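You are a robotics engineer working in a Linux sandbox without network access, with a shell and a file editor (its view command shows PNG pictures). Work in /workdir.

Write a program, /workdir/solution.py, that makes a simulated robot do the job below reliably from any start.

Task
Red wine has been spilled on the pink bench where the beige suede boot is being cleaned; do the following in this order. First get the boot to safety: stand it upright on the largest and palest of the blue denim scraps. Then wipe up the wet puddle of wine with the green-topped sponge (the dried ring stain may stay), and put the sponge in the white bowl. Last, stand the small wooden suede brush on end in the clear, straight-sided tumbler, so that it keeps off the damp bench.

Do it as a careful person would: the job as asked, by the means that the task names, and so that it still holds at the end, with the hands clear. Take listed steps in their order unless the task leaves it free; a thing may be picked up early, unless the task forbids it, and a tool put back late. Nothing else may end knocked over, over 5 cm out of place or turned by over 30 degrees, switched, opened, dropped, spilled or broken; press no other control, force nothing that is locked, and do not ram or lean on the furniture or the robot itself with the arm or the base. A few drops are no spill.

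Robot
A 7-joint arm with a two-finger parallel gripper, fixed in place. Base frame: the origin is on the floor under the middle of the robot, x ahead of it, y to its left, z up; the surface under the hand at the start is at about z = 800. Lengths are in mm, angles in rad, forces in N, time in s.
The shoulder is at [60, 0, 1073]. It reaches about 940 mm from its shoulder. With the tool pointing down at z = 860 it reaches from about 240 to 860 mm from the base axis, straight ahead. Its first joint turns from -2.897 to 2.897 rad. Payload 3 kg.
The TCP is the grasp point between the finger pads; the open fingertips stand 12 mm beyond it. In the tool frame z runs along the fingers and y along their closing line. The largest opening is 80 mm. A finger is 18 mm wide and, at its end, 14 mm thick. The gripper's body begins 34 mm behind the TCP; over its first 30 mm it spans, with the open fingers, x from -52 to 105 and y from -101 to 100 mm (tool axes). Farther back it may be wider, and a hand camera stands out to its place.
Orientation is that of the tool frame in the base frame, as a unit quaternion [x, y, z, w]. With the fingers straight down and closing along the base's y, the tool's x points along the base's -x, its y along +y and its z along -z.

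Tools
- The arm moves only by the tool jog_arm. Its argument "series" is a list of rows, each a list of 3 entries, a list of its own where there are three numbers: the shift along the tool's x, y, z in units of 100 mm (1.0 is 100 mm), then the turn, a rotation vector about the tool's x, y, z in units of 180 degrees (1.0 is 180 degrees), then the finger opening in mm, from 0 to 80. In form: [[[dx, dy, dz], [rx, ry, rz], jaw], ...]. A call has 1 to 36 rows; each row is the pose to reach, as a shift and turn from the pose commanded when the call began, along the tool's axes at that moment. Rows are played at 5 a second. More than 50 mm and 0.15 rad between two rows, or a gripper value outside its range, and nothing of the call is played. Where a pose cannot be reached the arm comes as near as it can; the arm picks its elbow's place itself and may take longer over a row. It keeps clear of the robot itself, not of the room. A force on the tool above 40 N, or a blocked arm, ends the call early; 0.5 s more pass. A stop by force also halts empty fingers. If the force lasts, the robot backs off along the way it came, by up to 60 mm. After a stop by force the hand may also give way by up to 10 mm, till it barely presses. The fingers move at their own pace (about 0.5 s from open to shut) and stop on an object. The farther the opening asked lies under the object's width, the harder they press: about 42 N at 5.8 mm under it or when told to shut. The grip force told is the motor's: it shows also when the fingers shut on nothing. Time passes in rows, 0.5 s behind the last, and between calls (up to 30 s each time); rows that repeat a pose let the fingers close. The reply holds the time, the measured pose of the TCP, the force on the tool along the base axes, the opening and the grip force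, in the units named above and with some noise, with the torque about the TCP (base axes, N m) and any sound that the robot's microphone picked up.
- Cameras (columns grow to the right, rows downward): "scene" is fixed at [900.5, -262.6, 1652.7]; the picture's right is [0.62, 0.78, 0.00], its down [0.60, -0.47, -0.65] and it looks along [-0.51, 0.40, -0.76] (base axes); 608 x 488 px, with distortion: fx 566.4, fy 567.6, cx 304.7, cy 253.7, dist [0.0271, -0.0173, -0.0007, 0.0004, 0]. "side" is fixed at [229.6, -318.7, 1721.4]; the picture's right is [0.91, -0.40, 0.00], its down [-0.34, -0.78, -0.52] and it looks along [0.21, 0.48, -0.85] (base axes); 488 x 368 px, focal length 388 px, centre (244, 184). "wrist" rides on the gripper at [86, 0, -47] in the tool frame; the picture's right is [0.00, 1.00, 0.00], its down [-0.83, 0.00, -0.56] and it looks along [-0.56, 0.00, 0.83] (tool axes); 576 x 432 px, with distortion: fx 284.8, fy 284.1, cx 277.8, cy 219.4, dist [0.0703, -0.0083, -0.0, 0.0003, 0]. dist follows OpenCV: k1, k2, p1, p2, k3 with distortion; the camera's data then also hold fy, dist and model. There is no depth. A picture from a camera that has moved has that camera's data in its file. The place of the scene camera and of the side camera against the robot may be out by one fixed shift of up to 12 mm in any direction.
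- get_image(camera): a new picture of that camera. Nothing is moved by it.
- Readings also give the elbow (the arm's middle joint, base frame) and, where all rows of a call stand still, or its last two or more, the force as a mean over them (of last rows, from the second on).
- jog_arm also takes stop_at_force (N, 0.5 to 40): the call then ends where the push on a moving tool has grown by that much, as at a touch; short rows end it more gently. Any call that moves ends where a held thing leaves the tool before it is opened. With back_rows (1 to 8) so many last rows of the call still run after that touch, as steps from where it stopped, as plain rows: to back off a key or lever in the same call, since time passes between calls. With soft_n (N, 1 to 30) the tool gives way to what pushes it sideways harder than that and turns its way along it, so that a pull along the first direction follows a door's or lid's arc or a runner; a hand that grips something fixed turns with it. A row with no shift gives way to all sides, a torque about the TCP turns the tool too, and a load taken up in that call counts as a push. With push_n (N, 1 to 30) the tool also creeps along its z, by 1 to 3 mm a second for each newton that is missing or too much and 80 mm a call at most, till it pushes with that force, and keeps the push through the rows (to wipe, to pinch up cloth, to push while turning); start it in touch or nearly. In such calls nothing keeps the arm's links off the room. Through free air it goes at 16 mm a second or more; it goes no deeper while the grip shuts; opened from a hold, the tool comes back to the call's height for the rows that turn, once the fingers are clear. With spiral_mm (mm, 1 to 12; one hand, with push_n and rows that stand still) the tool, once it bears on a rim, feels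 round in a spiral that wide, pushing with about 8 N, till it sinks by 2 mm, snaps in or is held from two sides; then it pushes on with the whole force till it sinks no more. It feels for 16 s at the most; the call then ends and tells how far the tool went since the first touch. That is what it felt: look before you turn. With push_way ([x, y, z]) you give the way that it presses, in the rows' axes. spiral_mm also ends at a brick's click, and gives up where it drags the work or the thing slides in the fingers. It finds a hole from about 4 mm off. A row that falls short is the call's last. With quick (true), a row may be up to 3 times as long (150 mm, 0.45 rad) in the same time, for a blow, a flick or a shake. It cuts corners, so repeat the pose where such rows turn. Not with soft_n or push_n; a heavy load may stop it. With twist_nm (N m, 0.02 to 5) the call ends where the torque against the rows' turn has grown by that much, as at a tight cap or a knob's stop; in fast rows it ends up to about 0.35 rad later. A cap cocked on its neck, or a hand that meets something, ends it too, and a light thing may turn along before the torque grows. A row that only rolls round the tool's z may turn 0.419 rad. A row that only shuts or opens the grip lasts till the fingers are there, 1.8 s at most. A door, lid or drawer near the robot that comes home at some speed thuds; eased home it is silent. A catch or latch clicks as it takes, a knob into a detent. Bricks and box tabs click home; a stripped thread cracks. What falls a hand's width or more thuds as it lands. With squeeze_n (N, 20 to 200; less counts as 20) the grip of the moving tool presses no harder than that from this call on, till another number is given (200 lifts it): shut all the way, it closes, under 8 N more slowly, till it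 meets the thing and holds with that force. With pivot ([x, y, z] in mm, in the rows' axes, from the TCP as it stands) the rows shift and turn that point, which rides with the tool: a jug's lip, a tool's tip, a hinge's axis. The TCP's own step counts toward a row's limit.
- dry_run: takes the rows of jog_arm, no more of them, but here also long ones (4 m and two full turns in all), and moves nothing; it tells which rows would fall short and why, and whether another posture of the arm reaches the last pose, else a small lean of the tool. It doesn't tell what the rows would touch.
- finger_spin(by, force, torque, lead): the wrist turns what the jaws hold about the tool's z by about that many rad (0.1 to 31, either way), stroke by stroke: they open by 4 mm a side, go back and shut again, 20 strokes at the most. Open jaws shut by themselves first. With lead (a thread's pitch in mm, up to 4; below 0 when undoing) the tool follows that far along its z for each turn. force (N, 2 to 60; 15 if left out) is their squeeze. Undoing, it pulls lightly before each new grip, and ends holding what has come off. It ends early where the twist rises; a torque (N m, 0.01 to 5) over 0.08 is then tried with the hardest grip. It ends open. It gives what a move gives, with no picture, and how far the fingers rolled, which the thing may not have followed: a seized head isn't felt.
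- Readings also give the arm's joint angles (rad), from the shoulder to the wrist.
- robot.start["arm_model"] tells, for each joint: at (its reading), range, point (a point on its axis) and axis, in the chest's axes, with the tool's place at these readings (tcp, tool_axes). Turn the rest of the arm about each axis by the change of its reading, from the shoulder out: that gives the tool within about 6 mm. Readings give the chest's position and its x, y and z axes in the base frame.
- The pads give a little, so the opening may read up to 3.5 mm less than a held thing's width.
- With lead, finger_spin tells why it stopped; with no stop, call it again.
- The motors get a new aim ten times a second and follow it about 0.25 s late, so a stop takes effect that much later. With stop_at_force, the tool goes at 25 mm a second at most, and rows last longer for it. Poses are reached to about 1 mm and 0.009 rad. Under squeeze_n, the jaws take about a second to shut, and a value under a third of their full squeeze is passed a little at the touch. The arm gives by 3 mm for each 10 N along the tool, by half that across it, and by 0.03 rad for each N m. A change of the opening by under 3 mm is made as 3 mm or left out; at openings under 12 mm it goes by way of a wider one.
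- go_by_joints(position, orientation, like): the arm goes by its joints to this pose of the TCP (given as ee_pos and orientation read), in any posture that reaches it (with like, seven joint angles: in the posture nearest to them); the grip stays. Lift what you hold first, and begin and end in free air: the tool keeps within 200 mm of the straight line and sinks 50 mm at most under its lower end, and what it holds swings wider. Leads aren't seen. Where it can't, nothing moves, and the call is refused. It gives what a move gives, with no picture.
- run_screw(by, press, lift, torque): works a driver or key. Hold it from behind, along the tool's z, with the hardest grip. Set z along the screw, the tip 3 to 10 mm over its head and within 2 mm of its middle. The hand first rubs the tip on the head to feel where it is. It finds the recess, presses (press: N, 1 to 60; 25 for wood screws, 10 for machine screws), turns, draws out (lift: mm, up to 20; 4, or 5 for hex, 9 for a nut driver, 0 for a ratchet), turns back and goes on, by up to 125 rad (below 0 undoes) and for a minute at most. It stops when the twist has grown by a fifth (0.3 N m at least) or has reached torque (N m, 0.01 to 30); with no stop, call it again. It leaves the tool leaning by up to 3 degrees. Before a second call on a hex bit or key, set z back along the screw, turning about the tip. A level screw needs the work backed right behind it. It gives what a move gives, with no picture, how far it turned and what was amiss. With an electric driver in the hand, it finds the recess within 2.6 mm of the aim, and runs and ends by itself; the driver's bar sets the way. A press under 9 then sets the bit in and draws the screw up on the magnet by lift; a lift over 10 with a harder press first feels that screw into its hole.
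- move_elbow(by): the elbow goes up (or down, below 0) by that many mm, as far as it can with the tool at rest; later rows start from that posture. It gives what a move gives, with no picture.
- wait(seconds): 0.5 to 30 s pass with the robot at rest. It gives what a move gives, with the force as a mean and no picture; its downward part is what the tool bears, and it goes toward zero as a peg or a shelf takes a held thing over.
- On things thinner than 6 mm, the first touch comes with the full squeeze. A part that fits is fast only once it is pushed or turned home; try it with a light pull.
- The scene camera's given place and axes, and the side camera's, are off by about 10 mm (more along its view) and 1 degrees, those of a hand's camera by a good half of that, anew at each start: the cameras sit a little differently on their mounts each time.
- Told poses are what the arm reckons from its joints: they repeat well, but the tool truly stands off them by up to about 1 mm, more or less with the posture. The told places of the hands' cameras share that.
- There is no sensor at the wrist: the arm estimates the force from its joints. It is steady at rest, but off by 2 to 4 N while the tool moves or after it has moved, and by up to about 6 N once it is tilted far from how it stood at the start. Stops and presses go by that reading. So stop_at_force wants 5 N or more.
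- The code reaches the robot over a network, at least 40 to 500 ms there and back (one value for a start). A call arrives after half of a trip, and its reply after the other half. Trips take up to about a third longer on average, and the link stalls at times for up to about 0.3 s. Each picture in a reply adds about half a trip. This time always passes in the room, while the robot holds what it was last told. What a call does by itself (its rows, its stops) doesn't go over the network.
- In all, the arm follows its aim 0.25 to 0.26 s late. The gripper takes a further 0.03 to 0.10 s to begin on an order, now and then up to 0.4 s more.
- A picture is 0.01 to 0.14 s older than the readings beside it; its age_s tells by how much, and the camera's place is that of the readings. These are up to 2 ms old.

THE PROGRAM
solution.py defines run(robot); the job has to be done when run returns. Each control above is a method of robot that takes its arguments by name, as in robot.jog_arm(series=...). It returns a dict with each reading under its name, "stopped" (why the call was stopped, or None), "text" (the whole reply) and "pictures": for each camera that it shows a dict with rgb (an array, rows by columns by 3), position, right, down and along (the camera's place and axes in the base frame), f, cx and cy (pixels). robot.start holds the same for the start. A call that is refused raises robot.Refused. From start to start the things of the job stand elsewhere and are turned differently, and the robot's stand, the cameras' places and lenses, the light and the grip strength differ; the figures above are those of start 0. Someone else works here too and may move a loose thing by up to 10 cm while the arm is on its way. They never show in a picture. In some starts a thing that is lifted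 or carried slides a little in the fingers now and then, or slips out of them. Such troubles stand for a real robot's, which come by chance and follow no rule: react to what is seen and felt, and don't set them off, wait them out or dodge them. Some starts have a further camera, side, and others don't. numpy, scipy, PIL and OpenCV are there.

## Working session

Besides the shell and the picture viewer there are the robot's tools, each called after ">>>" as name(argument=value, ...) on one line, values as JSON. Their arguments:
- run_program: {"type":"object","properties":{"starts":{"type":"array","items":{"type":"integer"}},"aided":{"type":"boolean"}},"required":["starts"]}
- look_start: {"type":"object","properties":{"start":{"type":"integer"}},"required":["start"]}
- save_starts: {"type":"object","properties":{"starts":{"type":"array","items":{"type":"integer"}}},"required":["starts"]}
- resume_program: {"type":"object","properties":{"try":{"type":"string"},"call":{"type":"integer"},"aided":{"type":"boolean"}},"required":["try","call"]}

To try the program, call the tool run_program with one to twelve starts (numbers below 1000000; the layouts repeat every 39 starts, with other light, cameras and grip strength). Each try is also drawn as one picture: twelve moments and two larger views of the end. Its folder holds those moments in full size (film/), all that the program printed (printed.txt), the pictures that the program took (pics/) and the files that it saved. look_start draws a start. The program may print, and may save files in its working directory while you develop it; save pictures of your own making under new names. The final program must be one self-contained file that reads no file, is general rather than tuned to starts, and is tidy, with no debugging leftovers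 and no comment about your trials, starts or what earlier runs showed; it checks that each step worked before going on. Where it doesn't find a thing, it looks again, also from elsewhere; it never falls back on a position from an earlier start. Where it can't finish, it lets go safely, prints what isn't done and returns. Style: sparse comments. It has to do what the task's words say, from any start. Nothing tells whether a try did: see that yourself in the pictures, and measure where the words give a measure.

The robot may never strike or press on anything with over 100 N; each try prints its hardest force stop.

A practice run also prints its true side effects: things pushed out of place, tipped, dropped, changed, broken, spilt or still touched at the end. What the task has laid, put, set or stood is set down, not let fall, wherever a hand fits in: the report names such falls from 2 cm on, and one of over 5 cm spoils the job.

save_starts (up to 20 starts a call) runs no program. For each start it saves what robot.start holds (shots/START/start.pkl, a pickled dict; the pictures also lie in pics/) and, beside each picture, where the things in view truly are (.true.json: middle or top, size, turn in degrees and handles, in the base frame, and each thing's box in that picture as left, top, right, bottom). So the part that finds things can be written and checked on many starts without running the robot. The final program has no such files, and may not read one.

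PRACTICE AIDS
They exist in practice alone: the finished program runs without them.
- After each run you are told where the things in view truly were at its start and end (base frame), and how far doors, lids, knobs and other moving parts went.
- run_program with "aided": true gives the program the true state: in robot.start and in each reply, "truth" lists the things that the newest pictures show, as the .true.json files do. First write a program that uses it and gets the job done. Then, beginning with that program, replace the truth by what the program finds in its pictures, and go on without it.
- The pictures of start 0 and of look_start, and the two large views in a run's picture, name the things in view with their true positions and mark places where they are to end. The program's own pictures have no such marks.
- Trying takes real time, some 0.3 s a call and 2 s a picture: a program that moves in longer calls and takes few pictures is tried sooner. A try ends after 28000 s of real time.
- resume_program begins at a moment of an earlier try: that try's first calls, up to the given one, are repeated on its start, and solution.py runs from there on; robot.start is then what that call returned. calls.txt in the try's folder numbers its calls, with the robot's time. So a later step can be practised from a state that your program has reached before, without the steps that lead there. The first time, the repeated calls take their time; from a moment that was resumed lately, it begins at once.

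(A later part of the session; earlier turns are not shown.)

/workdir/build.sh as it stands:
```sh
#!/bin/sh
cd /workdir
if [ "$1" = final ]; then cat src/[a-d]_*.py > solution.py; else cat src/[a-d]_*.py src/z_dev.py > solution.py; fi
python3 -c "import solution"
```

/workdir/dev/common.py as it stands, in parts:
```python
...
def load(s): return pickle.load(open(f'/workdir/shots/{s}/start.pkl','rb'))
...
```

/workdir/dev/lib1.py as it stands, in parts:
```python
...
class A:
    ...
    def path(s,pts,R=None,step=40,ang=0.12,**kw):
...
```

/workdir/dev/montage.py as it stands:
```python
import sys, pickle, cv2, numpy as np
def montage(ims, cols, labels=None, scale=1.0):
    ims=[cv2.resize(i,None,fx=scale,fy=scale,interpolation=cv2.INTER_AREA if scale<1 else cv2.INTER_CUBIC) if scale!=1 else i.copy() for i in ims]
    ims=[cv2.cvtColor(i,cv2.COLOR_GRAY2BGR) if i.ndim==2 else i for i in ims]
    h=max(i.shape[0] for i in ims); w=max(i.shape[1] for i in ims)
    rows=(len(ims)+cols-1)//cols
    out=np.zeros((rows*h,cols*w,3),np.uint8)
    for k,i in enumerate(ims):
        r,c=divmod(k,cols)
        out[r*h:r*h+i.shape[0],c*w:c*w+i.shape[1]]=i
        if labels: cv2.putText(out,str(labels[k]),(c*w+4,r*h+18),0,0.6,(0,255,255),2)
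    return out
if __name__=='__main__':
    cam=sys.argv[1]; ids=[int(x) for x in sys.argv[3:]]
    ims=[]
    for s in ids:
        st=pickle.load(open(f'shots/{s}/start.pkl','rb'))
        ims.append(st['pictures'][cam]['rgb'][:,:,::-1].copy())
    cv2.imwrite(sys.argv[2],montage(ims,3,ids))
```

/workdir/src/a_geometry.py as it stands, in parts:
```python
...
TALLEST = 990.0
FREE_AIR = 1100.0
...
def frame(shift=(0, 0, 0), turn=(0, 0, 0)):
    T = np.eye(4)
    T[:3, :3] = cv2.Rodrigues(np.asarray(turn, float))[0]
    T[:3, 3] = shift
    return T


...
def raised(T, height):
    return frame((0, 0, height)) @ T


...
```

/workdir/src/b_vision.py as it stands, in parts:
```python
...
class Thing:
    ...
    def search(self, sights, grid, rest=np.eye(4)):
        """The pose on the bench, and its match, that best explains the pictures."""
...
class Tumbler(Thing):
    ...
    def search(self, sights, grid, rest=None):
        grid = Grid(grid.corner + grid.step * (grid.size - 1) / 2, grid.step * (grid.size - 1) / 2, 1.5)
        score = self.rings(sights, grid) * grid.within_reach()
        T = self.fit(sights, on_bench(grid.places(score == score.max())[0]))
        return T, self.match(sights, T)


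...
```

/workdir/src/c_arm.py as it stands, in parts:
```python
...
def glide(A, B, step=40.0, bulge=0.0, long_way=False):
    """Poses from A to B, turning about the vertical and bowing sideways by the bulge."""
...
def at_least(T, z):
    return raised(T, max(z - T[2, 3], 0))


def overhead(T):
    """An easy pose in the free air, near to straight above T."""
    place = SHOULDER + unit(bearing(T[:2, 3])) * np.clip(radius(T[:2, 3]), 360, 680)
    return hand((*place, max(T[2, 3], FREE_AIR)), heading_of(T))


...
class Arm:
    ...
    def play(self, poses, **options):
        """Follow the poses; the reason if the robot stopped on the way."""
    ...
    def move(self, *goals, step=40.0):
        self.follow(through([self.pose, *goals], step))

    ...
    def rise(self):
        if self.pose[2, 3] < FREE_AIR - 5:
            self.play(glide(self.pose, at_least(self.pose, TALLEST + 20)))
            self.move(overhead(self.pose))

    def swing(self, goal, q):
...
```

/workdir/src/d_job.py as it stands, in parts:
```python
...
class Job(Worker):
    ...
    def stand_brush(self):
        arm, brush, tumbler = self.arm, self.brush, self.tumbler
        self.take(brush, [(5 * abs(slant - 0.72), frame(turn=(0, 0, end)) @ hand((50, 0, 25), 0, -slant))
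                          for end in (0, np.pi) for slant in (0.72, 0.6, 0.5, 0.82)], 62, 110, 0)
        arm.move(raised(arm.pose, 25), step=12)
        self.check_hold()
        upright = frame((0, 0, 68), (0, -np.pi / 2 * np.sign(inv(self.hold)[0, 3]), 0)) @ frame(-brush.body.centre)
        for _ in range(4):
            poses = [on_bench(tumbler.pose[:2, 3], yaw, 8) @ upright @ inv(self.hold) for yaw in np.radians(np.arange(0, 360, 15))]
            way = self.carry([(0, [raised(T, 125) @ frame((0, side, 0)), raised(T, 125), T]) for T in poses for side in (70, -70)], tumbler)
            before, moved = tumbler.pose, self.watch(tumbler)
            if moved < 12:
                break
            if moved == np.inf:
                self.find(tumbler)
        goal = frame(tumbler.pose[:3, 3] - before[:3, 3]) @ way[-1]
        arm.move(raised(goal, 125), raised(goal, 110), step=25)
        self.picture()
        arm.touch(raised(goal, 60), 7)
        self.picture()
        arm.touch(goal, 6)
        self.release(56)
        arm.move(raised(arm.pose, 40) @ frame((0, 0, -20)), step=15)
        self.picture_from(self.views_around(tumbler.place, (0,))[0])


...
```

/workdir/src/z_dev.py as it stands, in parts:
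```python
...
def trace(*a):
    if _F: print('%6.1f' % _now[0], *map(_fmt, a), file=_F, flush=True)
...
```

View /workdir/runs/009_start0/film.png

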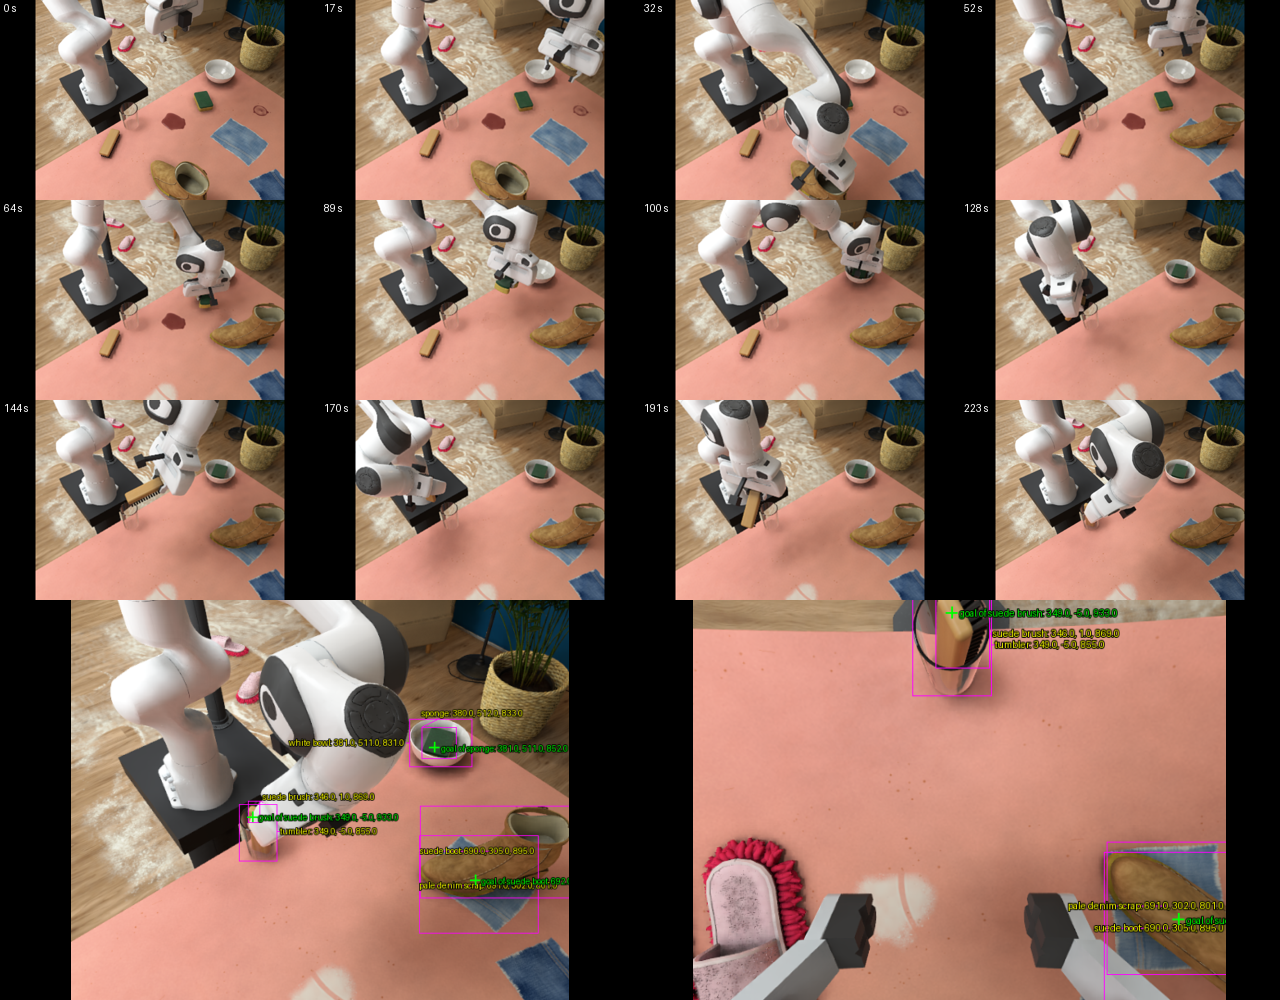

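```bash
cd /workdir && cut -c1-170 runs/009_start0/trace.txt | grep -v " pic " | sed 's/ q \[.*\]//' 
```

```text
   3.0   #1 go_ 0 [ 416 -135 1260] h-20 t8 F [-2.8, 0.4, 4.2] w 80.10 0.10 
   5.5   #3 go_ 0 [ 429   91 1260] h13 t8 F [0.1, 0.5, 1.6] w 80.10 0.20 
   8.1   #5 go_ 0 [ 314  283 1260] h48 t8 F [0.6, 1.6, 2.3] w 80.10 0.10 
  10.9   #7 go_ 0 [ 635  221 1100] h-49 t25 F [-2.4, -1.4, 3.9] w 80.10 0.00 
  13.8   #9 go_ 0 [ 646  281 1101] h25 t25 F [0.0, 0.4, 2.1] w 80.10 0.10 
  16.6   #11 go_ 0 [ 592  309 1100] h100 t25 F [1.4, 0.2, 1.9] w 80.10 0.10 
  19.7   #13 go_ 0 [ 552  264 1100] h174 t25 F [0.1, -0.1, 1.7] w 80.10 0.00 
  19.7 calibrate 7 <1.6 2.1 0.2 0.3 -0.2 0.3> 1663
  19.7 spot boot True <677.1 -34.7 800.0 -0.0 -0.0 -176.9> err [ 1.1 -0.7] yaw -1 m 0.71 cpu 1.5
  19.7 spot sponge True <456.3 325.6 800.0 0.0 0.0 153.7> err [ 0.3 -0.4] yaw  m 1.00 cpu 0.1
  19.7 spot bowl True <381.7 509.6 800.0 0.0 0.0 -0.0> err [ 0.7 -1.4] yaw  m 1.00 cpu 0.1
  19.7 spot brush True <382.6 -127.6 800.0 0.0 0.0 125.3> err [0.6 0.4] yaw -1 m 0.99 cpu 0.4
  19.7 spot tumbler True <349.5 -5.0 800.0 0.0 0.0 0.0> err [0.5 0. ] yaw  m 1.76 cpu 0.4
  19.7 survey middle 13.70 mount <1.6 2.1 0.2 0.3 -0.2 0.3> scrap err [-0.   0.9] yaw  [184.89 147.48] wine [452.35 150.31] 6332 clutter 3393 cpu 4.7
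  19.7    choose 18 evals 2 cost 0.00 strain 0.06 <-7.0 0.0 168.0 125.1 125.1 4.7> 0 cpu 0.0
  26.1   #15 go_ 0 [ 684  -35 1100] h92 t0 F [-0.1, -1.5, 2.0] w 80.10 0.00 
  27.2   #16 jog 2 [ 684  -34 1083] h93 t3 F [-0.8, -1.4, 3.9] w 52.00 0.10 
  27.2 reach_over boot cpu 0.0
  27.2 spot boot True <677.3 -36.9 800.0 -0.0 -0.0 -172.4> err [ 1.3 -2.9] yaw 4 m 0.91 cpu 0.0
  27.2 watch boot 11.56 cpu 0.1
  28.9   #18 jog 2 [ 684  -36 1008] h97 t4 F [-0.7, -2.4, 2.6] w 52.00 0.10 
  28.9 spot boot True <674.8 -39.4 800.0 -0.0 -0.0 -172.9> err [-1.2 -5.4] yaw 3 m 0.91 cpu 0.0
  28.9 watch boot 4.36 cpu 0.1
  32.2   #20 jog 10 stop_at_force=10 [684 -36 968] h97 t4 F [-0.7, 0.2, 3.7] w 52.00 0.10 
  32.2 spot boot True <676.3 -40.0 800.0 -0.0 -0.0 -172.2> err [ 0.3 -6. ] yaw 4 m 0.92 cpu 0.0
  32.2 watch boot 2.79 cpu 0.1
  34.3   #22 jog 3 [684 -36 968] h97 t4 F [0.7, 0.4, 3.7] w 16.10 42.10 
  35.7   #23 jog 3 [684 -36 993] h97 t4 F [0.9, -1.3, -0.4] w 15.90 42.20 
  35.7       ~truth suede boot [676.0, -34.0, 894.0] -> [676.0, -34.0, 918.0] yaw -175.00 tilt 0
  35.7 hold boot <-4.4 -0.4 8.5 -1.1 0.9 -2.5> 0.88 0.88
  35.7    choose 1200 evals 1 cost 0.90 strain 0.00 0 0 False cpu 0.0
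  39.7   #25 jog 13 [696 309 995] h140 t4 F [-1.3, -0.1, -0.9] w 15.90 42.00 
  39.7       ~truth suede boot [676.0, -35.0, 919.0] -> [690.0, 305.0, 921.0] yaw -133.00 tilt 0
  39.7 hold boot <1.7 -1.1 5.0 -2.8 0.2 -6.2> 0.92 0.89
  39.7 carry cpu 0.2
  39.7 spot pale denim scrap True <692.2 307.1 800.0 0.0 0.0 6.2> err [0.2 4.1] yaw  m 0.99 cpu 0.0
  39.7 watch pale denim scrap 4.82 cpu 0.1
  43.5   #28 jog 9 stop_at_force=6 [697 309 970] h140 t4 F [-0.7, -0.9, 0.3] w 15.90 41.80 stopped in row 9: the force on the tool 
  43.5       ~truth suede boot [690.0, 305.0, 921.0] -> [690.0, 305.0, 895.0] yaw -132.00 tilt 0
  45.1   #29 jog 3 [697 309 970] h140 t4 F [-0.7, -1.4, 2.3] w 51.70 0.00 
  46.5   #30 jog 3 [ 696  309 1084] h140 t4 F [-0.3, -1.1, 2.4] w 51.70 0.00 
  46.5 spot boot True <692.5 303.8 801.7 0.2 -0.0 -129.8> err [ 2.3 -1.3] yaw 3 m 0.92 cpu 0.0
  46.5 watch boot 0.75 cpu 0.1
  46.5 spot pale denim scrap True <692.0 307.2 800.0 0.0 0.0 4.6> err [1.  5.2] yaw  m 0.94 cpu 0.0
  46.5 watch pale denim scrap 3.47 cpu 0.1
  46.5    choose 54 evals 1 cost 0.00 strain 0.01 <0.0 0.0 22.0 0.0 180.0 0.0> 0 cpu 0.0
  48.8   #33 jog 1 [ 696  309 1084] h140 t4 F [-0.6, -1.0, 3.3] w 79.80 0.10 
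  49.9   #34 jog 1 [ 672  297 1100] h140 t0 F [-1.6, -0.6, 4.5] w 79.80 0.10 
  52.0   #35 go_ 0 [ 456  326 1100] h153 t0 F [-1.6, -1.7, 2.8] w 79.80 0.10 
  53.8   #36 jog 5 [456 326 951] h153 t0 F [-0.6, -0.3, 2.0] w 79.80 0.10 
  53.8 reach_over sponge cpu 0.1
  53.8 spot sponge True <458.5 324.5 800.0 0.0 0.0 153.8> err [ 2.5 -1.5] yaw  m 0.96 cpu 0.0
  53.8 watch sponge 2.54 cpu 0.1
  55.7   #38 jog 3 [458 324 863] h154 t0 F [0.8, -0.3, 4.3] w 79.80 0.00 
  55.7 spot sponge True <458.2 324.3 800.0 0.0 0.0 152.7> err [ 2.2 -1.7] yaw  m 0.98 cpu 0.0
  55.7 watch sponge 1.32 cpu 0.1
  59.2   #40 jog 11 stop_at_force=10 [458 324 822] h153 t0 F [-1.4, -0.4, 2.8] w 79.80 0.10 
  59.2 spot sponge True <459.4 322.3 800.0 0.0 0.0 153.4> err [ 3.4 -3.7] yaw  m 0.99 cpu 0.0
  59.2 watch sponge 2.85 cpu 0.1
  61.1   #42 jog 3 [458 325 823] h153 t0 F [-1.4, -0.6, 3.6] w 32.20 15.70 stopped in row 2: the held thing left the tool; the comm
  62.1   #43 jog 3 [458 325 823] h153 t0 F [-1.6, -0.7, 3.3] w 33.80 9.20 stopped in row 3: the held thing left the tool; the comma
  63.5   #44 jog 3 [458 325 823] h153 t0 F [-1.7, -0.5, 3.1] w 33.30 9.50 
  64.5   #45 jog 1 [458 324 848] h153 t0 F [-2.1, -1.0, 3.0] w 33.30 9.70 
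  64.5       ~truth sponge [456.0, 326.0, 817.0] -> [456.0, 325.0, 841.0] yaw None tilt None
  64.5 hold sponge <3.4 1.4 0.0 0.1 -0.5 -2.4> 0.96 0.84
  64.5    choose 1440 evals 3 cost 0.22 strain 0.19 0 0 False cpu 0.1
  68.5   #47 jog 10 [464 193 847] h-165 t0 F [0.4, -1.3, 0.0] w 33.30 9.40 
  68.5       ~truth sponge [456.0, 326.0, 841.0] -> [462.0, 193.0, 839.0] yaw None tilt None
  68.5 hold sponge <4.1 0.5 0.0 0.0 -0.5 -0.5> 0.97 0.79
  68.5 carry cpu 0.8
  70.3   #49 jog 3 [465 193 822] h-164 t0 F [-0.8, 1.2, 5.4] w 33.30 9.90 
  70.3       ~truth sponge [462.0, 193.0, 839.0] -> [463.0, 193.0, 817.0] yaw None tilt None
  78.3   #50 jog 36 push_n=7 [437 145 820] h-164 t0 F [-0.1, 2.2, 6.2] w 33.30 10.00 
  78.3       ~truth sponge [463.0, 193.0, 817.0] -> [435.0, 145.0, 816.0] yaw None tilt None
  81.9   #51 jog 14 push_n=7 [426 180 819] h-165 t0 F [-0.9, -3.3, 4.9] w 33.30 9.80 
  81.9       ~truth sponge [435.0, 145.0, 816.0] -> [425.0, 179.0, 816.0] yaw None tilt None
  83.0   #52 jog 1 [426 182 842] h-165 t0 F [-1.7, 0.3, -0.4] w 33.30 10.00 
  83.0       ~truth sponge [425.0, 179.0, 816.0] -> [424.0, 182.0, 836.0] yaw None tilt None
  83.0    choose 240 evals 5 cost 0.47 strain 0.10 0 0 False cpu 0.1
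  89.1   #53 jog 26 [433 228 979] h105 t17 F [0.2, -1.0, 2.4] w 33.30 10.30 
  89.1       ~truth sponge [424.0, 182.0, 836.0] -> [432.0, 228.0, 971.0] yaw None tilt None
  89.1 hold sponge <5.5 0.4 0.1 0.0 -0.7 1.2> 0.97 0.56
  89.1 carry cpu 0.2
  89.1 left 0 0.91
  89.1    choose 1080 evals 1 cost 0.08 strain 0.00 0 0 False cpu 0.0
  93.4   #56 jog 13 [382 511 913] h119 t0 F [-0.6, -0.4, 3.4] w 33.30 9.40 
  93.4       ~truth sponge [432.0, 228.0, 972.0] -> [381.0, 513.0, 905.0] yaw None tilt None
  93.4 hold sponge <7.1 9.0 0.3 0.6 -0.6 -6.1> 1.00 -0.44
  93.4 carry cpu 0.1
  93.4 spot bowl True <381.1 510.3 800.0 0.0 0.0 0.0> err [ 0.1 -0.7] yaw  m 1.00 cpu 0.0
  93.4 watch bowl 0.96 cpu 0.1
  95.8   #59 jog 3 [381 511 862] h119 t0 F [-1.3, 0.4, 3.9] w 33.30 9.30 
  95.8       ~truth sponge [381.0, 512.0, 906.0] -> [380.0, 513.0, 855.0] yaw None tilt None
  97.9   #60 jog 7 stop_at_force=6 [381 510 837] h119 t0 F [-1.8, -1.1, 3.8] w 33.30 9.50 
  97.9       ~truth sponge [380.0, 513.0, 855.0] -> [380.0, 512.0, 831.0] yaw None tilt None
  99.6   #61 jog 3 [380 510 837] h119 t0 F [-1.9, -1.3, 3.1] w 70.20 0.00 
 101.2   #62 jog 4 [382 509 966] h119 t0 F [-1.3, -1.2, 2.6] w 70.20 0.00 
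 101.2    choose 24 evals 1 cost 0.40 strain 0.13 <-50.0 0.0 25.0 168.5 -0.0 63.4> 0 cpu 0.0
 102.8   #64 jog 2 [ 381  510 1010] h119 t0 F [-1.1, -1.1, 1.9] w 62.10 0.10 
 104.2   #65 jog 3 [ 381  509 1100] h119 t0 F [-0.6, -0.7, 3.5] w 62.10 0.00 
 107.2   #66 go_ 0 [ 412 -169 1100] h-54 t0 F [-1.3, -0.3, 2.7] w 62.10 0.00 
 109.7   #67 jog 9 [ 411 -168  935] h-54 t41 F [-2.5, -1.8, 2.8] w 62.10 0.00 
 109.7 reach_over brush cpu 0.0
 109.7 spot brush True <382.6 -128.9 800.0 0.0 0.0 125.6> err [ 0.6 -0.9] yaw 0 m 1.00 cpu 0.0
 109.7 watch brush 1.57 cpu 0.1
 111.4   #69 jog 2 [ 411 -170  865] h-54 t41 F [-3.2, 0.8, 4.2] w 62.10 0.00 
 111.4 spot brush True <382.5 -128.4 800.0 0.0 0.0 125.7> err [ 0.5 -0.4] yaw 0 m 1.00 cpu 0.0
 111.4 watch brush 0.64 cpu 0.1
 114.7   #71 jog 10 stop_at_force=10 [ 411 -170  825] h-54 t41 F [-2.4, -0.4, 2.7] w 62.10 0.10 
 114.7 spot brush True <382.3 -128.2 800.0 0.0 0.0 125.6> err [ 0.3 -0.2] yaw 0 m 1.00 cpu 0.0
 114.7 watch brush 0.42 cpu 0.1
 116.8   #73 jog 3 [ 411 -170  825] h-54 t41 F [-2.4, -0.3, 2.8] w 40.00 41.90 
 118.1   #74 jog 3 [ 412 -170  850] h-54 t41 F [-0.9, 0.4, 3.3] w 40.00 41.90 
 118.1       ~truth suede brush [382.0, -128.0, 817.0] -> [382.0, -128.0, 841.0] yaw 125.00 tilt 0
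 118.1 hold brush <-0.9 0.1 2.0 -0.0 0.0 0.1> 1.00 1.00
 118.1    choose 1440 evals 76 cost 0.91 strain 0.77 0 0 False cpu 1.2
 128.0   #76 jog 36 [ 413  -56 1051] h48 t12 F [-0.2, -1.1, 2.0] w 40.00 42.00 
 128.0       ~truth suede brush [382.0, -128.0, 841.0] -> [398.0, -73.0, 1005.0] yaw -132.00 tilt 54
 133.0   #77 jog 21 [ 415   22 1052] h119 t48 F [-1.3, -1.2, 3.1] w 40.00 41.90 
 133.0       ~truth suede brush [398.0, -73.0, 1005.0] -> [410.0, 30.0, 1001.0] yaw 174.00 tilt 90
 133.0 hold brush <0.1 0.4 -0.5 -0.6 -0.6 -0.0> 1.00 1.00
 133.0 carry cpu 1.5
 133.0 spot tumbler False <349.5 -5.0 800.0 0.0 0.0 0.0> err [0.5 0. ] yaw  m 0.00 cpu 0.1
 133.0 watch tumbler inf cpu 0.1
 135.0   #80 jog 1 [ 415   22 1052] h119 t48 F [-1.0, -1.0, 3.1] w 40.00 41.80 
 137.4   #81 jog 8 [ 419   22 1100] h120 t0 F [-1.2, -0.5, 0.7] w 40.00 41.70 
 137.4       ~truth suede brush [410.0, 30.0, 1001.0] -> [436.0, -6.0, 1060.0] yaw -60.00 tilt 41
 140.8   #82 go_ 0 [ 530   -9 1139] h0 t26 F [-0.8, -1.4, 1.0] w 40.00 41.70 
 140.8       ~truth suede brush [436.0, -6.0, 1060.0] -> [483.0, -8.0, 1118.0] yaw 179.00 tilt 15
 140.8 spot tumbler False <349.5 -5.0 800.0 0.0 0.0 0.0> err [0.5 0. ] yaw  m 0.00 cpu 0.2
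 143.7   #84 go_ 0 [ 494   41 1139] h73 t25 F [-0.6, 1.2, -0.1] w 40.00 41.90 
 143.7 spot tumbler True <348.5 -5.0 800.0 0.0 0.0 0.0> err [-0.5  0. ] yaw  m 1.44 cpu 0.0
 143.7    choose 1440 evals 13 cost 0.24 strain 0.00 0 0 False cpu 0.2
 150.5   #86 jog 26 [ 292  -47 1051] h119 t48 F [-3.9, -0.5, 3.3] w 40.00 42.00 
 150.5       ~truth suede brush [480.0, -4.0, 1118.0] -> [288.0, -39.0, 1000.0] yaw 142.00 tilt 90
 150.5 hold brush <3.5 -3.3 -6.9 0.9 11.4 -1.6> 0.00 0.00
 150.5 carry cpu 0.4
 150.5 spot tumbler False <348.5 -5.0 800.0 0.0 0.0 0.0> err [-0.5  0. ] yaw  m 0.25 cpu 0.1
 150.5 watch tumbler inf cpu 0.1
 152.5   #89 jog 1 [ 292  -47 1051] h119 t48 F [-4.0, -0.5, 2.9] w 40.00 42.20 
 154.8   #90 jog 8 [ 413  -71 1101] h119 t0 F [-1.8, -1.1, 1.4] w 40.00 41.90 
 154.8       ~truth suede brush [288.0, -39.0, 1000.0] -> [429.0, -100.0, 1061.0] yaw -60.00 tilt 41
 158.5   #91 go_ 0 [ 530   -8 1140] h0 t25 F [-0.7, 0.0, 2.1] w 40.00 42.10 
 158.5       ~truth suede brush [429.0, -100.0, 1061.0] -> [483.0, -6.0, 1118.0] yaw 179.00 tilt 16
 158.5 spot tumbler False <348.5 -5.0 800.0 0.0 0.0 0.0> err [-0.5  0. ] yaw  m 0.00 cpu 0.2
 161.4   #93 go_ 0 [ 494   41 1140] h73 t25 F [-1.3, 0.7, 2.4] w 40.00 42.10 
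 161.4 spot tumbler True <348.5 -5.0 800.0 0.0 0.0 0.0> err [-0.5  0. ] yaw  m 1.44 cpu 0.0
 161.4    choose 1440 evals 13 cost 0.24 strain 0.00 0 0 False cpu 0.1
 168.1   #95 jog 26 [ 292  -48 1050] h119 t48 F [-3.4, -1.5, 3.5] w 40.00 41.80 
 168.1       ~truth suede brush [480.0, -4.0, 1118.0] -> [288.0, -40.0, 999.0] yaw 138.00 tilt 90
 168.1 hold brush <3.7 -3.7 -7.2 0.9 11.1 -1.5> 0.00 0.00
 168.1 carry cpu 0.4
 168.1 spot tumbler False <348.5 -5.0 800.0 0.0 0.0 0.0> err [-0.5  0. ] yaw  m 0.28 cpu 0.0
 168.1 watch tumbler inf cpu 0.1
 170.1   #98 jog 1 [ 292  -48 1051] h119 t48 F [-3.3, -1.5, 3.3] w 40.00 41.50 
 172.5   #99 jog 8 [ 413  -72 1100] h119 t0 F [-2.0, -2.1, 0.5] w 40.00 42.00 
 172.5       ~truth suede brush [288.0, -40.0, 1000.0] -> [429.0, -101.0, 1060.0] yaw -60.00 tilt 42
 176.2   #100 go_ 0 [ 530   -8 1140] h0 t25 F [-2.1, 0.0, 0.9] w 40.00 42.40 
 176.2       ~truth suede brush [429.0, -101.0, 1060.0] -> [483.0, -7.0, 1118.0] yaw 179.00 tilt 16
 176.2 spot tumbler False <348.5 -5.0 800.0 0.0 0.0 0.0> err [-0.5  0. ] yaw  m 0.00 cpu 0.2
 179.1   #102 go_ 0 [ 494   41 1140] h73 t25 F [0.7, -2.9, -0.1] w 40.00 42.00 
 179.1 spot tumbler True <349.0 -5.0 800.0 0.0 0.0 0.0> err [0. 0.] yaw  m 1.43 cpu 0.0
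 179.1    choose 1440 evals 13 cost 0.24 strain 0.00 0 0 False cpu 0.2
 186.1   #104 jog 27 [ 292  -47 1050] h119 t48 F [-1.7, -3.9, 4.6] w 40.00 41.70 
 186.1       ~truth suede brush [480.0, -4.0, 1118.0] -> [288.0, -39.0, 999.0] yaw 83.00 tilt 90
 186.1 hold brush <3.7 -3.2 -7.0 0.8 11.0 -1.3> 0.00 0.00
 186.1 carry cpu 0.4
 186.1 spot tumbler False <349.0 -5.0 800.0 0.0 0.0 0.0> err [0. 0.] yaw  m 0.26 cpu 0.1
 186.1 watch tumbler inf cpu 0.1
 188.1   #107 jog 1 [ 292  -47 1051] h119 t48 F [-1.7, -3.7, 4.2] w 40.00 41.50 
 190.7   #108 jog 8 [ 414  -72 1099] h119 t0 F [-1.9, -2.3, 2.2] w 40.00 42.20 
 190.7       ~truth suede brush [288.0, -40.0, 1000.0] -> [430.0, -99.0, 1059.0] yaw -60.00 tilt 42
 194.4   #109 go_ 0 [ 530   -8 1140] h0 t25 F [-2.3, 0.2, 2.4] w 40.00 41.90 
 194.4       ~truth suede brush [430.0, -99.0, 1059.0] -> [483.0, -7.0, 1118.0] yaw 179.00 tilt 16
 194.4 spot tumbler False <349.0 -5.0 800.0 0.0 0.0 0.0> err [0. 0.] yaw  m 0.00 cpu 0.2
 197.3   #111 go_ 0 [ 494   41 1140] h73 t25 F [-1.0, -1.7, 1.6] w 40.00 42.30 
 197.3 spot tumbler True <348.5 -5.0 800.0 0.0 0.0 0.0> err [-0.5  0. ] yaw  m 1.45 cpu 0.0
 204.6   #113 jog 30 [ 354  -13 1036] h120 t48 F [-3.7, -1.0, 2.5] w 40.00 41.80 
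 204.6       ~truth suede brush [481.0, -4.0, 1118.0] -> [349.0, -5.0, 985.0] yaw 123.00 tilt 90
 208.4   #115 jog 13 stop_at_force=7 [353 -13 986] h120 t48 F [-2.1, -1.4, 4.2] w 40.00 42.60 
 208.4       ~truth suede brush [349.0, -5.0, 985.0] -> [349.0, -5.0, 935.0] yaw 126.00 tilt 90
 212.7   #117 jog 15 stop_at_force=6 [353 -12 926] h119 t48 F [-3.1, 0.3, 1.2] w 40.00 42.30 
 212.7       ~truth suede brush [349.0, -5.0, 935.0] -> [349.0, -4.0, 875.0] yaw 121.00 tilt 90
 214.1   #118 jog 3 [353 -12 926] h119 t48 F [-3.0, 0.3, 2.0] w 55.90 0.00 
 214.1       ~truth suede brush [349.0, -4.0, 875.0] -> [346.0, 1.0, 869.0] yaw -61.00 tilt 85
 215.7   #119 jog 4 [360 -26 980] h119 t48 F [-4.3, 0.3, 1.1] w 55.90 0.10 
 216.7   #120 jog 1 [ 361  -25 1010] h119 t48 F [-3.2, -0.7, 3.8] w 55.90 0.10 
 219.1   #121 jog 8 [ 419  -29 1100] h119 t0 F [-1.0, -0.1, 2.0] w 55.90 0.10 
 222.7   #122 go_ 0 [ 530   -8 1100] h0 t25 F [-3.0, 0.6, 4.8] w 55.90 0.10 
```

```bash
cd /workdir && cat > dev/lp.py <<'E'
"""usage: lp.py rundir 'index-expr' cols scale : montage of logged pictures"""
import sys,pickle,cv2,numpy as np,glob
sys.path.insert(0,'/workdir/dev')
from montage import montage
def pics(d):
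    L=pickle.load(open(d+'/log.pkl','rb'))
    for p in L['pics']: p['rgb']=cv2.imdecode(p['rgb'],1)
    return L
if __name__=='__main__':
    P=pics(sys.argv[1])['pics']; N=len(P); idx=[i%N for i in eval(sys.argv[2]) if i<N]
    cv2.imwrite('/workdir/view/m.png',montage([P[i]['rgb'][...,::-1].copy() for i in idx],int(sys.argv[3]),['%d #%d'%(i,P[i]['n']) for i in idx],float(sys.argv[4])))
E
python3 dev/lp.py runs/009_start0 '[7,8,9,10,11,13,15,16,17,19,21,22,24,27,28,29,32,33,-3,-2]' 5 0.6
```

```text
(no output)
```

View /workdir/view/m.png

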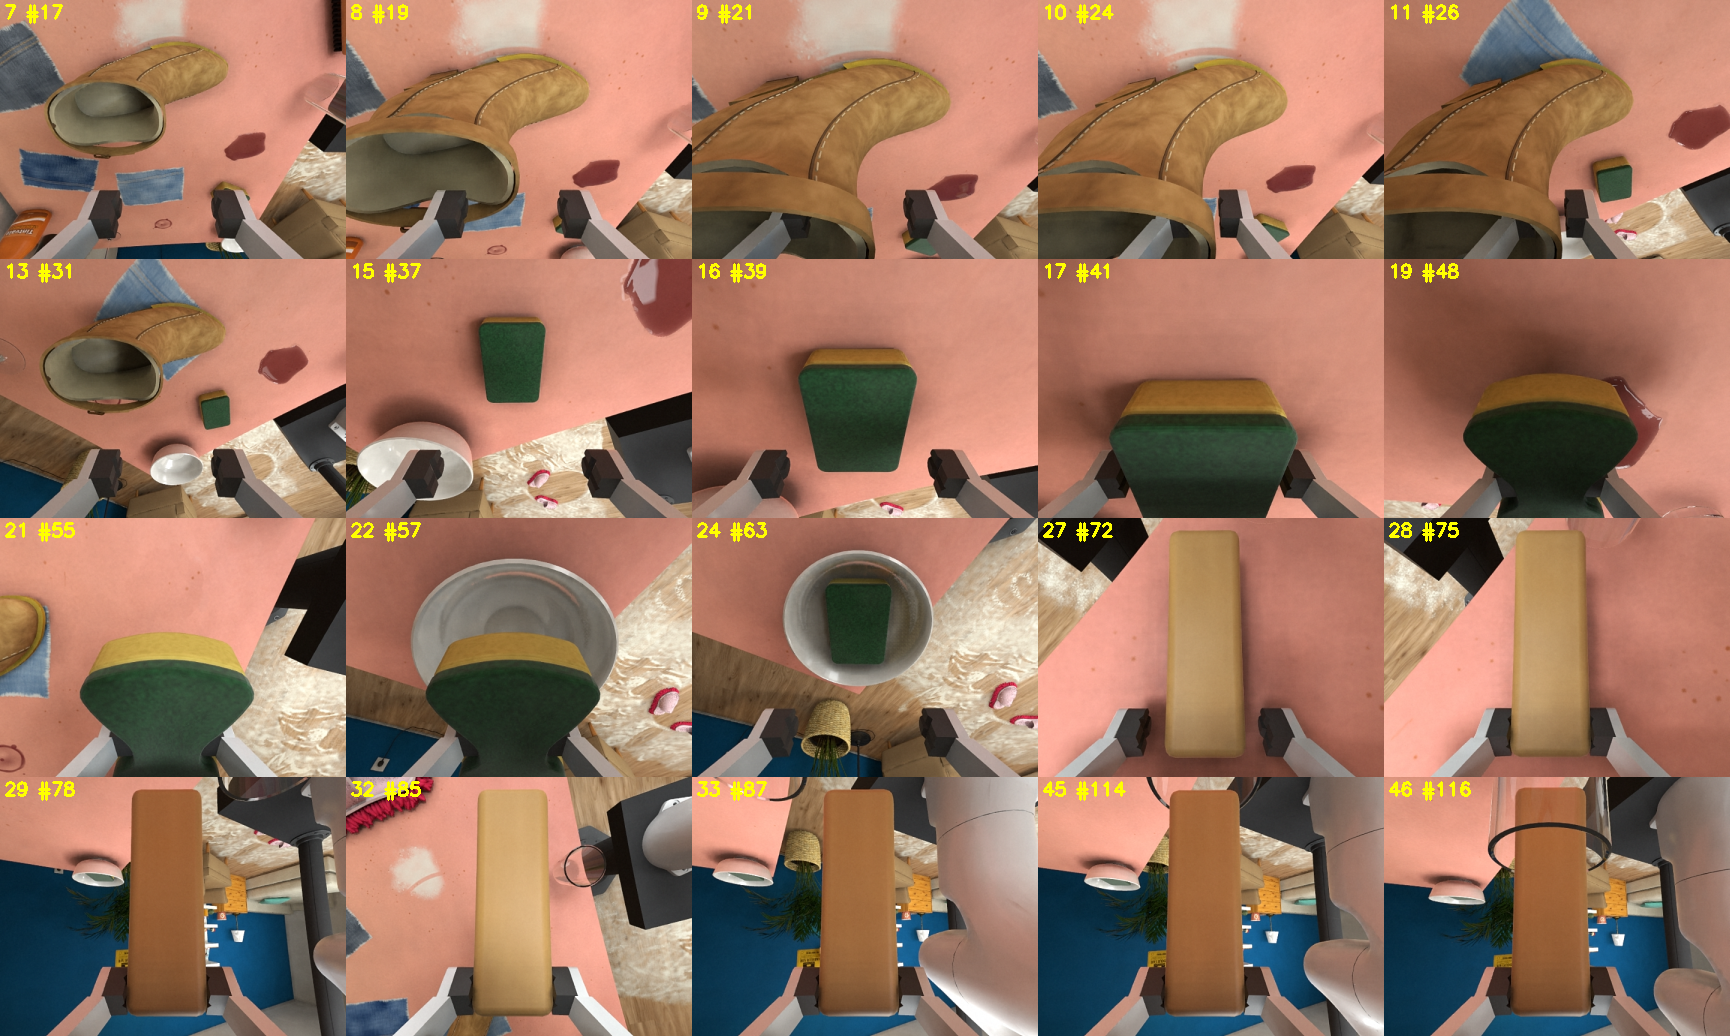

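```bash
cd /workdir && python3 - <<'E'
s=open('src/d_job.py').read()
s=s.replace('''[raised(T, 125) @ frame((0, side, 0)), raised(T, 125), T]) for T in poses for side in (70, -70)]''','''[raised(T, 125) @ frame((0, side, 0), (0, 0.6, 0)), raised(T, 125), T]) for T in poses for side in (88, -88)]''')
open('src/d_job.py','w').write(s)
s=open('src/c_arm.py').read()
s=s.replace('''        if self.pose[2, 3] < FREE_AIR - 5:
            self.play(glide(self.pose, at_least(self.pose, TALLEST + 20)))
            self.move(overhead(self.pose))
''','''        if self.pose[2, 3] < TALLEST + 15:
            self.play(glide(self.pose, at_least(self.pose, TALLEST + 20)))
        if self.pose[2, 3] < FREE_AIR - 5:
            self.move(overhead(self.pose))
''')
open('src/c_arm.py','w').write(s)
E
./build.sh
cat > dev/sum.py <<'E'
"""notable lines of traces"""
import sys,re,glob
for d in sorted(sum([glob.glob('/workdir/runs/'+a+'*') for a in sys.argv[1:]],[]),key=lambda d:(d.split('_')[0],int(d.split('start')[1]))):
    try: L=open(d+'/trace.txt').read().splitlines()
    except Exception: print(d,'no trace'); continue
    print('==',d.split('/')[-1],'layout',int(d.split('start')[1])%39,L[-1][:7])
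    for l in L:
        w=l.split(); show=False
        if len(w)<2: continue
        if w[1]=='watch': show=float(w[-3])>14
        elif w[1]=='spot':
            m=re.search(r'err \[\s*(\S+)\s+(\S+)\s*\]',l); show='False' in l or (m and max(abs(float(m[1])),abs(float(m[2])))>7)
        elif w[1]=='calibrate': show=int(w[-1])<150
        elif w[1]=='choose': show=float(w[6])+float(w[8])>4
        elif w[1]=='left': show=int(w[2])>0 or float(w[3])<0.8
        elif w[1].startswith('#'): show=('stopped' in l and 'stop_at' not in l and 'left the tool' not in l) or 'out of reach' in l or 'sound' in l or 'heard' in l
        elif w[1] in('survey','carry','reach_over'): show=w[1]!='survey' and float(w[-1])>3
        elif w[1] in('~truth','hold'): show=False
        else: show=True
        if show: print('  ',re.sub(r' q \[.*?\]| cpu [01]\.\d','',l.strip())[:200])
E
```

```text
(no output)
```

>>> run_program(starts=[1,2,3,4,5,6,7,8], aided=true)

```text
start 1: the program ran to its end; ended at 38 s after 33 calls; force stops 0; side effects: sponge was laid on the spill, not wiped over it; picture: runs/010_start1/film.png
truly, at the start (base frame, mm): suede boot middle [675.0, -105.0, 894.0], turned -113.0 degrees; pale denim scrap middle [642.0, 203.0, 801.0], its own corners [[555.0, 116.0, 801.0], [741.0, 136.0, 802.0], [728.0, 284.0, 801.0], [542.0, 264.0, 801.0]], 100% lying open; sponge middle [304.0, 336.0, 816.0]; white bowl middle [499.0, 438.0, 831.0], turned -111.0 degrees; suede brush middle [506.0, -18.0, 816.0], turned -80.0 degrees; tumbler middle [495.0, -215.0, 855.0], turned -52.0 degrees
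truly, at the end (base frame, mm): suede boot middle [675.0, -105.0, 894.0], turned -113.0 degrees; pale denim scrap middle [642.0, 203.0, 801.0], its own corners [[555.0, 116.0, 801.0], [741.0, 136.0, 802.0], [728.0, 284.0, 801.0], [542.0, 264.0, 801.0]], 100% lying open; sponge middle [304.0, 336.0, 816.0]; white bowl middle [499.0, 438.0, 831.0], turned -111.0 degrees; suede brush middle [506.0, -18.0, 816.0], turned -80.0 degrees; tumbler middle [495.0, -215.0, 855.0], turned -52.0 degrees; grey denim scrap middle [882.0, -116.0, 801.0], its own corners [[828.0, -198.0, 806.0], [968.0, -151.0, 801.0], [936.0, -38.0, 801.0], [795.0, -85.0, 801.0]], 100% lying open; left-foot mop slipper middle [685.0, -395.0, 843.0], turned 2.0 degrees; dark denim scrap middle [873.0, 132.0, 801.0], its own corners [[774.0, 89.0, 801.0], [936.0, 48.0, 801.0], [971.0, 172.0, 801.0], [808.0, 212.0, 801.0]], 100% lying open; right-foot plain slipper middle [919.0, -410.0, 834.0], turned 87.0 degrees
truly, parts that move: small spray bottle trigger turns from 0 (shut) to 20 (open) degrees: -0 at the start, -0 to -0 on the way, -0 at the end
CRASH ^^^^^^^^^^^^^^^^^^^^^^^^^^^^^^^^^^^^^^^^^^^^^^^^^
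  File "solution.py", line 885, in take
    raise Trouble(f"the {thing.name} could not be reached")
<run_path>.Trouble: the boot could not be reached

start 2: the program ran to its end; ended at 138 s after 88 calls; force stops 0; side effects: none; picture: runs/010_start2/film.png
truly, at the start (base frame, mm): suede boot middle [413.0, 519.0, 894.0], turned -147.0 degrees; pale denim scrap middle [311.0, 668.0, 801.0], its own corners [[311.0, 546.0, 801.0], [428.0, 691.0, 802.0], [314.0, 786.0, 801.0], [197.0, 641.0, 801.0]], 100% lying open; sponge middle [95.0, 484.0, 816.0]; white bowl middle [135.0, 783.0, 831.0], turned -147.0 degrees; suede brush middle [457.0, 123.0, 816.0], turned -176.0 degrees; tumbler middle [474.0, 276.0, 855.0], turned -167.0 degrees
truly, at the end (base frame, mm): suede boot middle [309.0, 672.0, 895.0], turned -176.0 degrees; pale denim scrap middle [311.0, 668.0, 801.0], its own corners [[311.0, 545.0, 801.0], [428.0, 691.0, 802.0], [314.0, 786.0, 801.0], [197.0, 641.0, 801.0]], 100% lying open; sponge middle [135.0, 784.0, 833.0]; white bowl middle [135.0, 783.0, 831.0], turned -147.0 degrees; suede brush middle [478.0, 281.0, 869.0], turned -122.0 degrees; tumbler middle [474.0, 276.0, 855.0], turned -167.0 degrees; left-foot mop slipper middle [764.0, 276.0, 843.0], turned 47.0 degrees
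truly, parts that move: small spray bottle trigger turns from 0 (shut) to 20 (open) degrees: -0 at the start, -0 to -0 on the way, -0 at the end

start 3: the program ran to its end; ended at 165 s after 109 calls; force stops 0; side effects: none; picture: runs/010_start3/film.png
truly, at the start (base frame, mm): suede boot middle [670.0, -63.0, 894.0], turned -108.0 degrees; pale denim scrap middle [642.0, 253.0, 801.0], its own corners [[555.0, 166.0, 801.0], [741.0, 186.0, 802.0], [728.0, 334.0, 801.0], [542.0, 314.0, 801.0]], 100% lying open; sponge middle [485.0, 194.0, 816.0]; white bowl middle [347.0, 415.0, 831.0], turned -132.0 degrees; suede brush middle [414.0, -217.0, 816.0], turned 59.0 degrees; tumbler middle [306.0, -119.0, 855.0], turned -179.0 degrees
truly, at the end (base frame, mm): suede boot middle [644.0, 256.0, 895.0], turned 137.0 degrees; pale denim scrap middle [642.0, 253.0, 801.0], its own corners [[555.0, 166.0, 801.0], [740.0, 186.0, 802.0], [728.0, 333.0, 801.0], [542.0, 314.0, 801.0]], 100% lying open; sponge middle [348.0, 415.0, 833.0]; white bowl middle [347.0, 415.0, 831.0], turned -132.0 degrees; suede brush middle [306.0, -117.0, 869.0], turned -91.0 degrees; tumbler middle [306.0, -119.0, 855.0], turned -179.0 degrees; left-foot mop slipper middle [685.0, -345.0, 843.0], turned 2.0 degrees
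truly, parts that move: small spray bottle trigger turns from 0 (shut) to 20 (open) degrees: -0 at the start, -0 to -0 on the way, -0 at the end

start 4: the program ran to its end; ended at 122 s after 86 calls; force stops 0; side effects: none; picture: runs/010_start4/film.png
truly, at the start (base frame, mm): suede boot middle [696.0, 23.0, 894.0], turned 24.0 degrees; pale denim scrap middle [692.0, 303.0, 801.0], its own corners [[605.0, 216.0, 801.0], [791.0, 236.0, 802.0], [778.0, 384.0, 801.0], [592.0, 364.0, 801.0]], 100% lying open; sponge middle [353.0, 253.0, 816.0]; white bowl middle [407.0, 520.0, 831.0], turned 99.0 degrees; suede brush middle [463.0, -259.0, 816.0], turned 112.0 degrees; tumbler middle [353.0, -81.0, 855.0], turned 100.0 degrees
truly, at the end (base frame, mm): suede boot middle [690.0, 305.0, 895.0], turned 54.0 degrees; pale denim scrap middle [692.0, 303.0, 801.0], its own corners [[605.0, 216.0, 801.0], [791.0, 236.0, 802.0], [778.0, 384.0, 801.0], [592.0, 364.0, 801.0]], 100% lying open; sponge middle [408.0, 520.0, 833.0]; white bowl middle [407.0, 520.0, 831.0], turned 99.0 degrees; suede brush middle [354.0, -75.0, 869.0], turned 99.0 degrees; tumbler middle [353.0, -81.0, 855.0], turned 100.0 degrees; left-foot mop slipper middle [735.0, -295.0, 843.0], turned 2.0 degrees
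truly, parts that move: small spray bottle trigger turns from 0 (shut) to 20 (open) degrees: -0 at the start, -0 to -0 on the way, -0 at the end

start 5: the program ran to its end; ended at 148 s after 87 calls; force stops 0; side effects: none; picture: runs/010_start5/film.png
truly, at the start (base frame, mm): suede boot middle [789.0, -75.0, 894.0], turned -95.0 degrees; pale denim scrap middle [742.0, 303.0, 801.0], its own corners [[655.0, 216.0, 801.0], [841.0, 236.0, 802.0], [828.0, 384.0, 801.0], [642.0, 364.0, 801.0]], 100% lying open; sponge middle [550.0, 275.0, 816.0]; white bowl middle [521.0, 594.0, 831.0], turned -5.0 degrees; suede brush middle [396.0, 37.0, 816.0], turned -168.0 degrees; tumbler middle [611.0, 46.0, 855.0], turned -122.0 degrees
truly, at the end (base frame, mm): suede boot middle [731.0, 0.0, 894.0], turned -123.0 degrees; pale denim scrap middle [742.0, 303.0, 801.0], its own corners [[655.0, 216.0, 801.0], [841.0, 236.0, 802.0], [828.0, 384.0, 801.0], [642.0, 364.0, 801.0]], 100% lying open; sponge middle [522.0, 593.0, 833.0]; white bowl middle [521.0, 594.0, 831.0], turned -5.0 degrees; suede brush middle [617.0, 49.0, 869.0], turned -150.0 degrees; tumbler middle [611.0, 46.0, 855.0], turned -122.0 degrees

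start 6: the program ran to its end; ended at 129 s after 87 calls; force stops 0; side effects: none; picture: runs/010_start6/film.png
truly, at the start (base frame, mm): suede boot middle [608.0, 505.0, 894.0], turned 154.0 degrees; pale denim scrap middle [381.0, 668.0, 801.0], its own corners [[381.0, 546.0, 801.0], [499.0, 691.0, 802.0], [385.0, 786.0, 801.0], [267.0, 641.0, 801.0]], 100% lying open; sponge middle [270.0, 521.0, 816.0]; white bowl middle [21.0, 615.0, 831.0], turned 97.0 degrees; suede brush middle [435.0, 419.0, 816.0], turned -22.0 degrees; tumbler middle [474.0, 88.0, 855.0], turned 123.0 degrees
truly, at the end (base frame, mm): suede boot middle [381.0, 671.0, 895.0], turned -178.0 degrees; pale denim scrap middle [381.0, 668.0, 801.0], its own corners [[382.0, 546.0, 801.0], [499.0, 691.0, 802.0], [385.0, 786.0, 801.0], [267.0, 640.0, 801.0]], 100% lying open; sponge middle [22.0, 616.0, 833.0]; white bowl middle [21.0, 615.0, 831.0], turned 97.0 degrees; suede brush middle [473.0, 88.0, 869.0], turned 76.0 degrees; tumbler middle [474.0, 88.0, 855.0], turned 123.0 degrees
truly, parts that move: shoe care drawer slides from 0 (shut) to 340 (open) mm: 0 at the start, 0 to 0 on the way, 0 at the end; small spray bottle trigger turns from 0 (shut) to 20 (open) degrees: -0 at the start, -0 to -0 on the way, -0 at the end

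start 7: the program ran to its end; ended at 67 s after 48 calls; force stops 1, the hardest at 43 N; side effects: sponge is still touched; picture: runs/010_start7/film.png
truly, at the start (base frame, mm): suede boot middle [595.0, 479.0, 894.0], turned 48.0 degrees; pale denim scrap middle [346.0, 704.0, 801.0], its own corners [[346.0, 581.0, 801.0], [463.0, 726.0, 802.0], [349.0, 821.0, 801.0], [232.0, 676.0, 801.0]], 100% lying open; sponge middle [154.0, 568.0, 816.0]; white bowl middle [37.0, 689.0, 831.0], turned 53.0 degrees; suede brush middle [581.0, 178.0, 816.0], turned -44.0 degrees; tumbler middle [450.0, 305.0, 855.0], turned -136.0 degrees
truly, at the end (base frame, mm): suede boot middle [344.0, 705.0, 895.0], turned 7.0 degrees; pale denim scrap middle [346.0, 704.0, 801.0], its own corners [[346.0, 581.0, 801.0], [464.0, 726.0, 802.0], [350.0, 821.0, 801.0], [232.0, 676.0, 801.0]], 100% lying open; sponge middle [274.0, 427.0, 816.0]; white bowl middle [37.0, 689.0, 831.0], turned 53.0 degrees; suede brush middle [581.0, 178.0, 816.0], turned -44.0 degrees; tumbler middle [450.0, 305.0, 855.0], turned -136.0 degrees
truly, parts that move: shoe care drawer slides from 0 (shut) to 340 (open) mm: 0 at the start, 0 to 0 on the way, 0 at the end; small spray bottle trigger turns from 0 (shut) to 20 (open) degrees: -0 at the start, -0 to -0 on the way, -0 at the end
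CRASH low
    raise Trouble(stopped)
<run_path>.Trouble: stopped in row 14: the force on the tool passed its limit at 43 N (the readings are from after the stop); the commanded pose is now the measured one

start 8: the program ran to its end; ended at 92 s after 59 calls; force stops 0; side effects: none; picture: runs/010_start8/film.png
truly, at the start (base frame, mm): suede boot middle [638.0, -27.0, 894.0], turned 176.0 degrees; pale denim scrap middle [642.0, 303.0, 801.0], its own corners [[555.0, 216.0, 801.0], [741.0, 236.0, 802.0], [728.0, 384.0, 801.0], [542.0, 364.0, 801.0]], 100% lying open; sponge middle [390.0, 342.0, 816.0]; white bowl middle [465.0, 530.0, 831.0], turned 160.0 degrees; suede brush middle [382.0, -249.0, 816.0], turned 155.0 degrees; tumbler middle [301.0, -102.0, 855.0], turned 93.0 degrees
truly, at the end (base frame, mm): suede boot middle [548.0, 241.0, 894.0], turned -180.0 degrees; pale denim scrap middle [658.0, 338.0, 801.0], its own corners [[568.0, 256.0, 801.0], [753.0, 266.0, 802.0], [747.0, 414.0, 801.0], [561.0, 404.0, 801.0]], 100% lying open; sponge middle [465.0, 531.0, 833.0]; white bowl middle [465.0, 530.0, 831.0], turned 160.0 degrees; suede brush middle [382.0, -249.0, 816.0], turned 155.0 degrees; tumbler middle [301.0, -102.0, 855.0], turned 93.0 degrees; wine glass middle [790.0, 560.0, 902.0], turned 0.0 degrees; shoe care drawer middle [470.0, 283.0, 673.0], slid to 0.0 (shut 0.0, open 340.0); small spray bottle trigger middle [888.0, 400.0, 980.0], turned to -0.0 degrees (shut 0.0, open 20.0)
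truly, parts that move: small spray bottle trigger turns from 0 (shut) to 20 (open) degrees: -0 at the start, -0 to -0 on the way, -0 at the end; shoe care drawer slides from 0 (shut) to 340 (open) mm: 0 at the start, 0 to 0 on the way, 0 at the end; craft drawer slides from 0 (shut) to 340 (open) mm: 0 at the start, 0 to 0 on the way, 0 at the end
CRASH                             ~~~~~~~^^^^^^^^^^^^^
  File "solution.py", line 573, in choose
    raise Trouble("there is no clear way for the arm")
<run_path>.Trouble: there is no clear way for the arm
```

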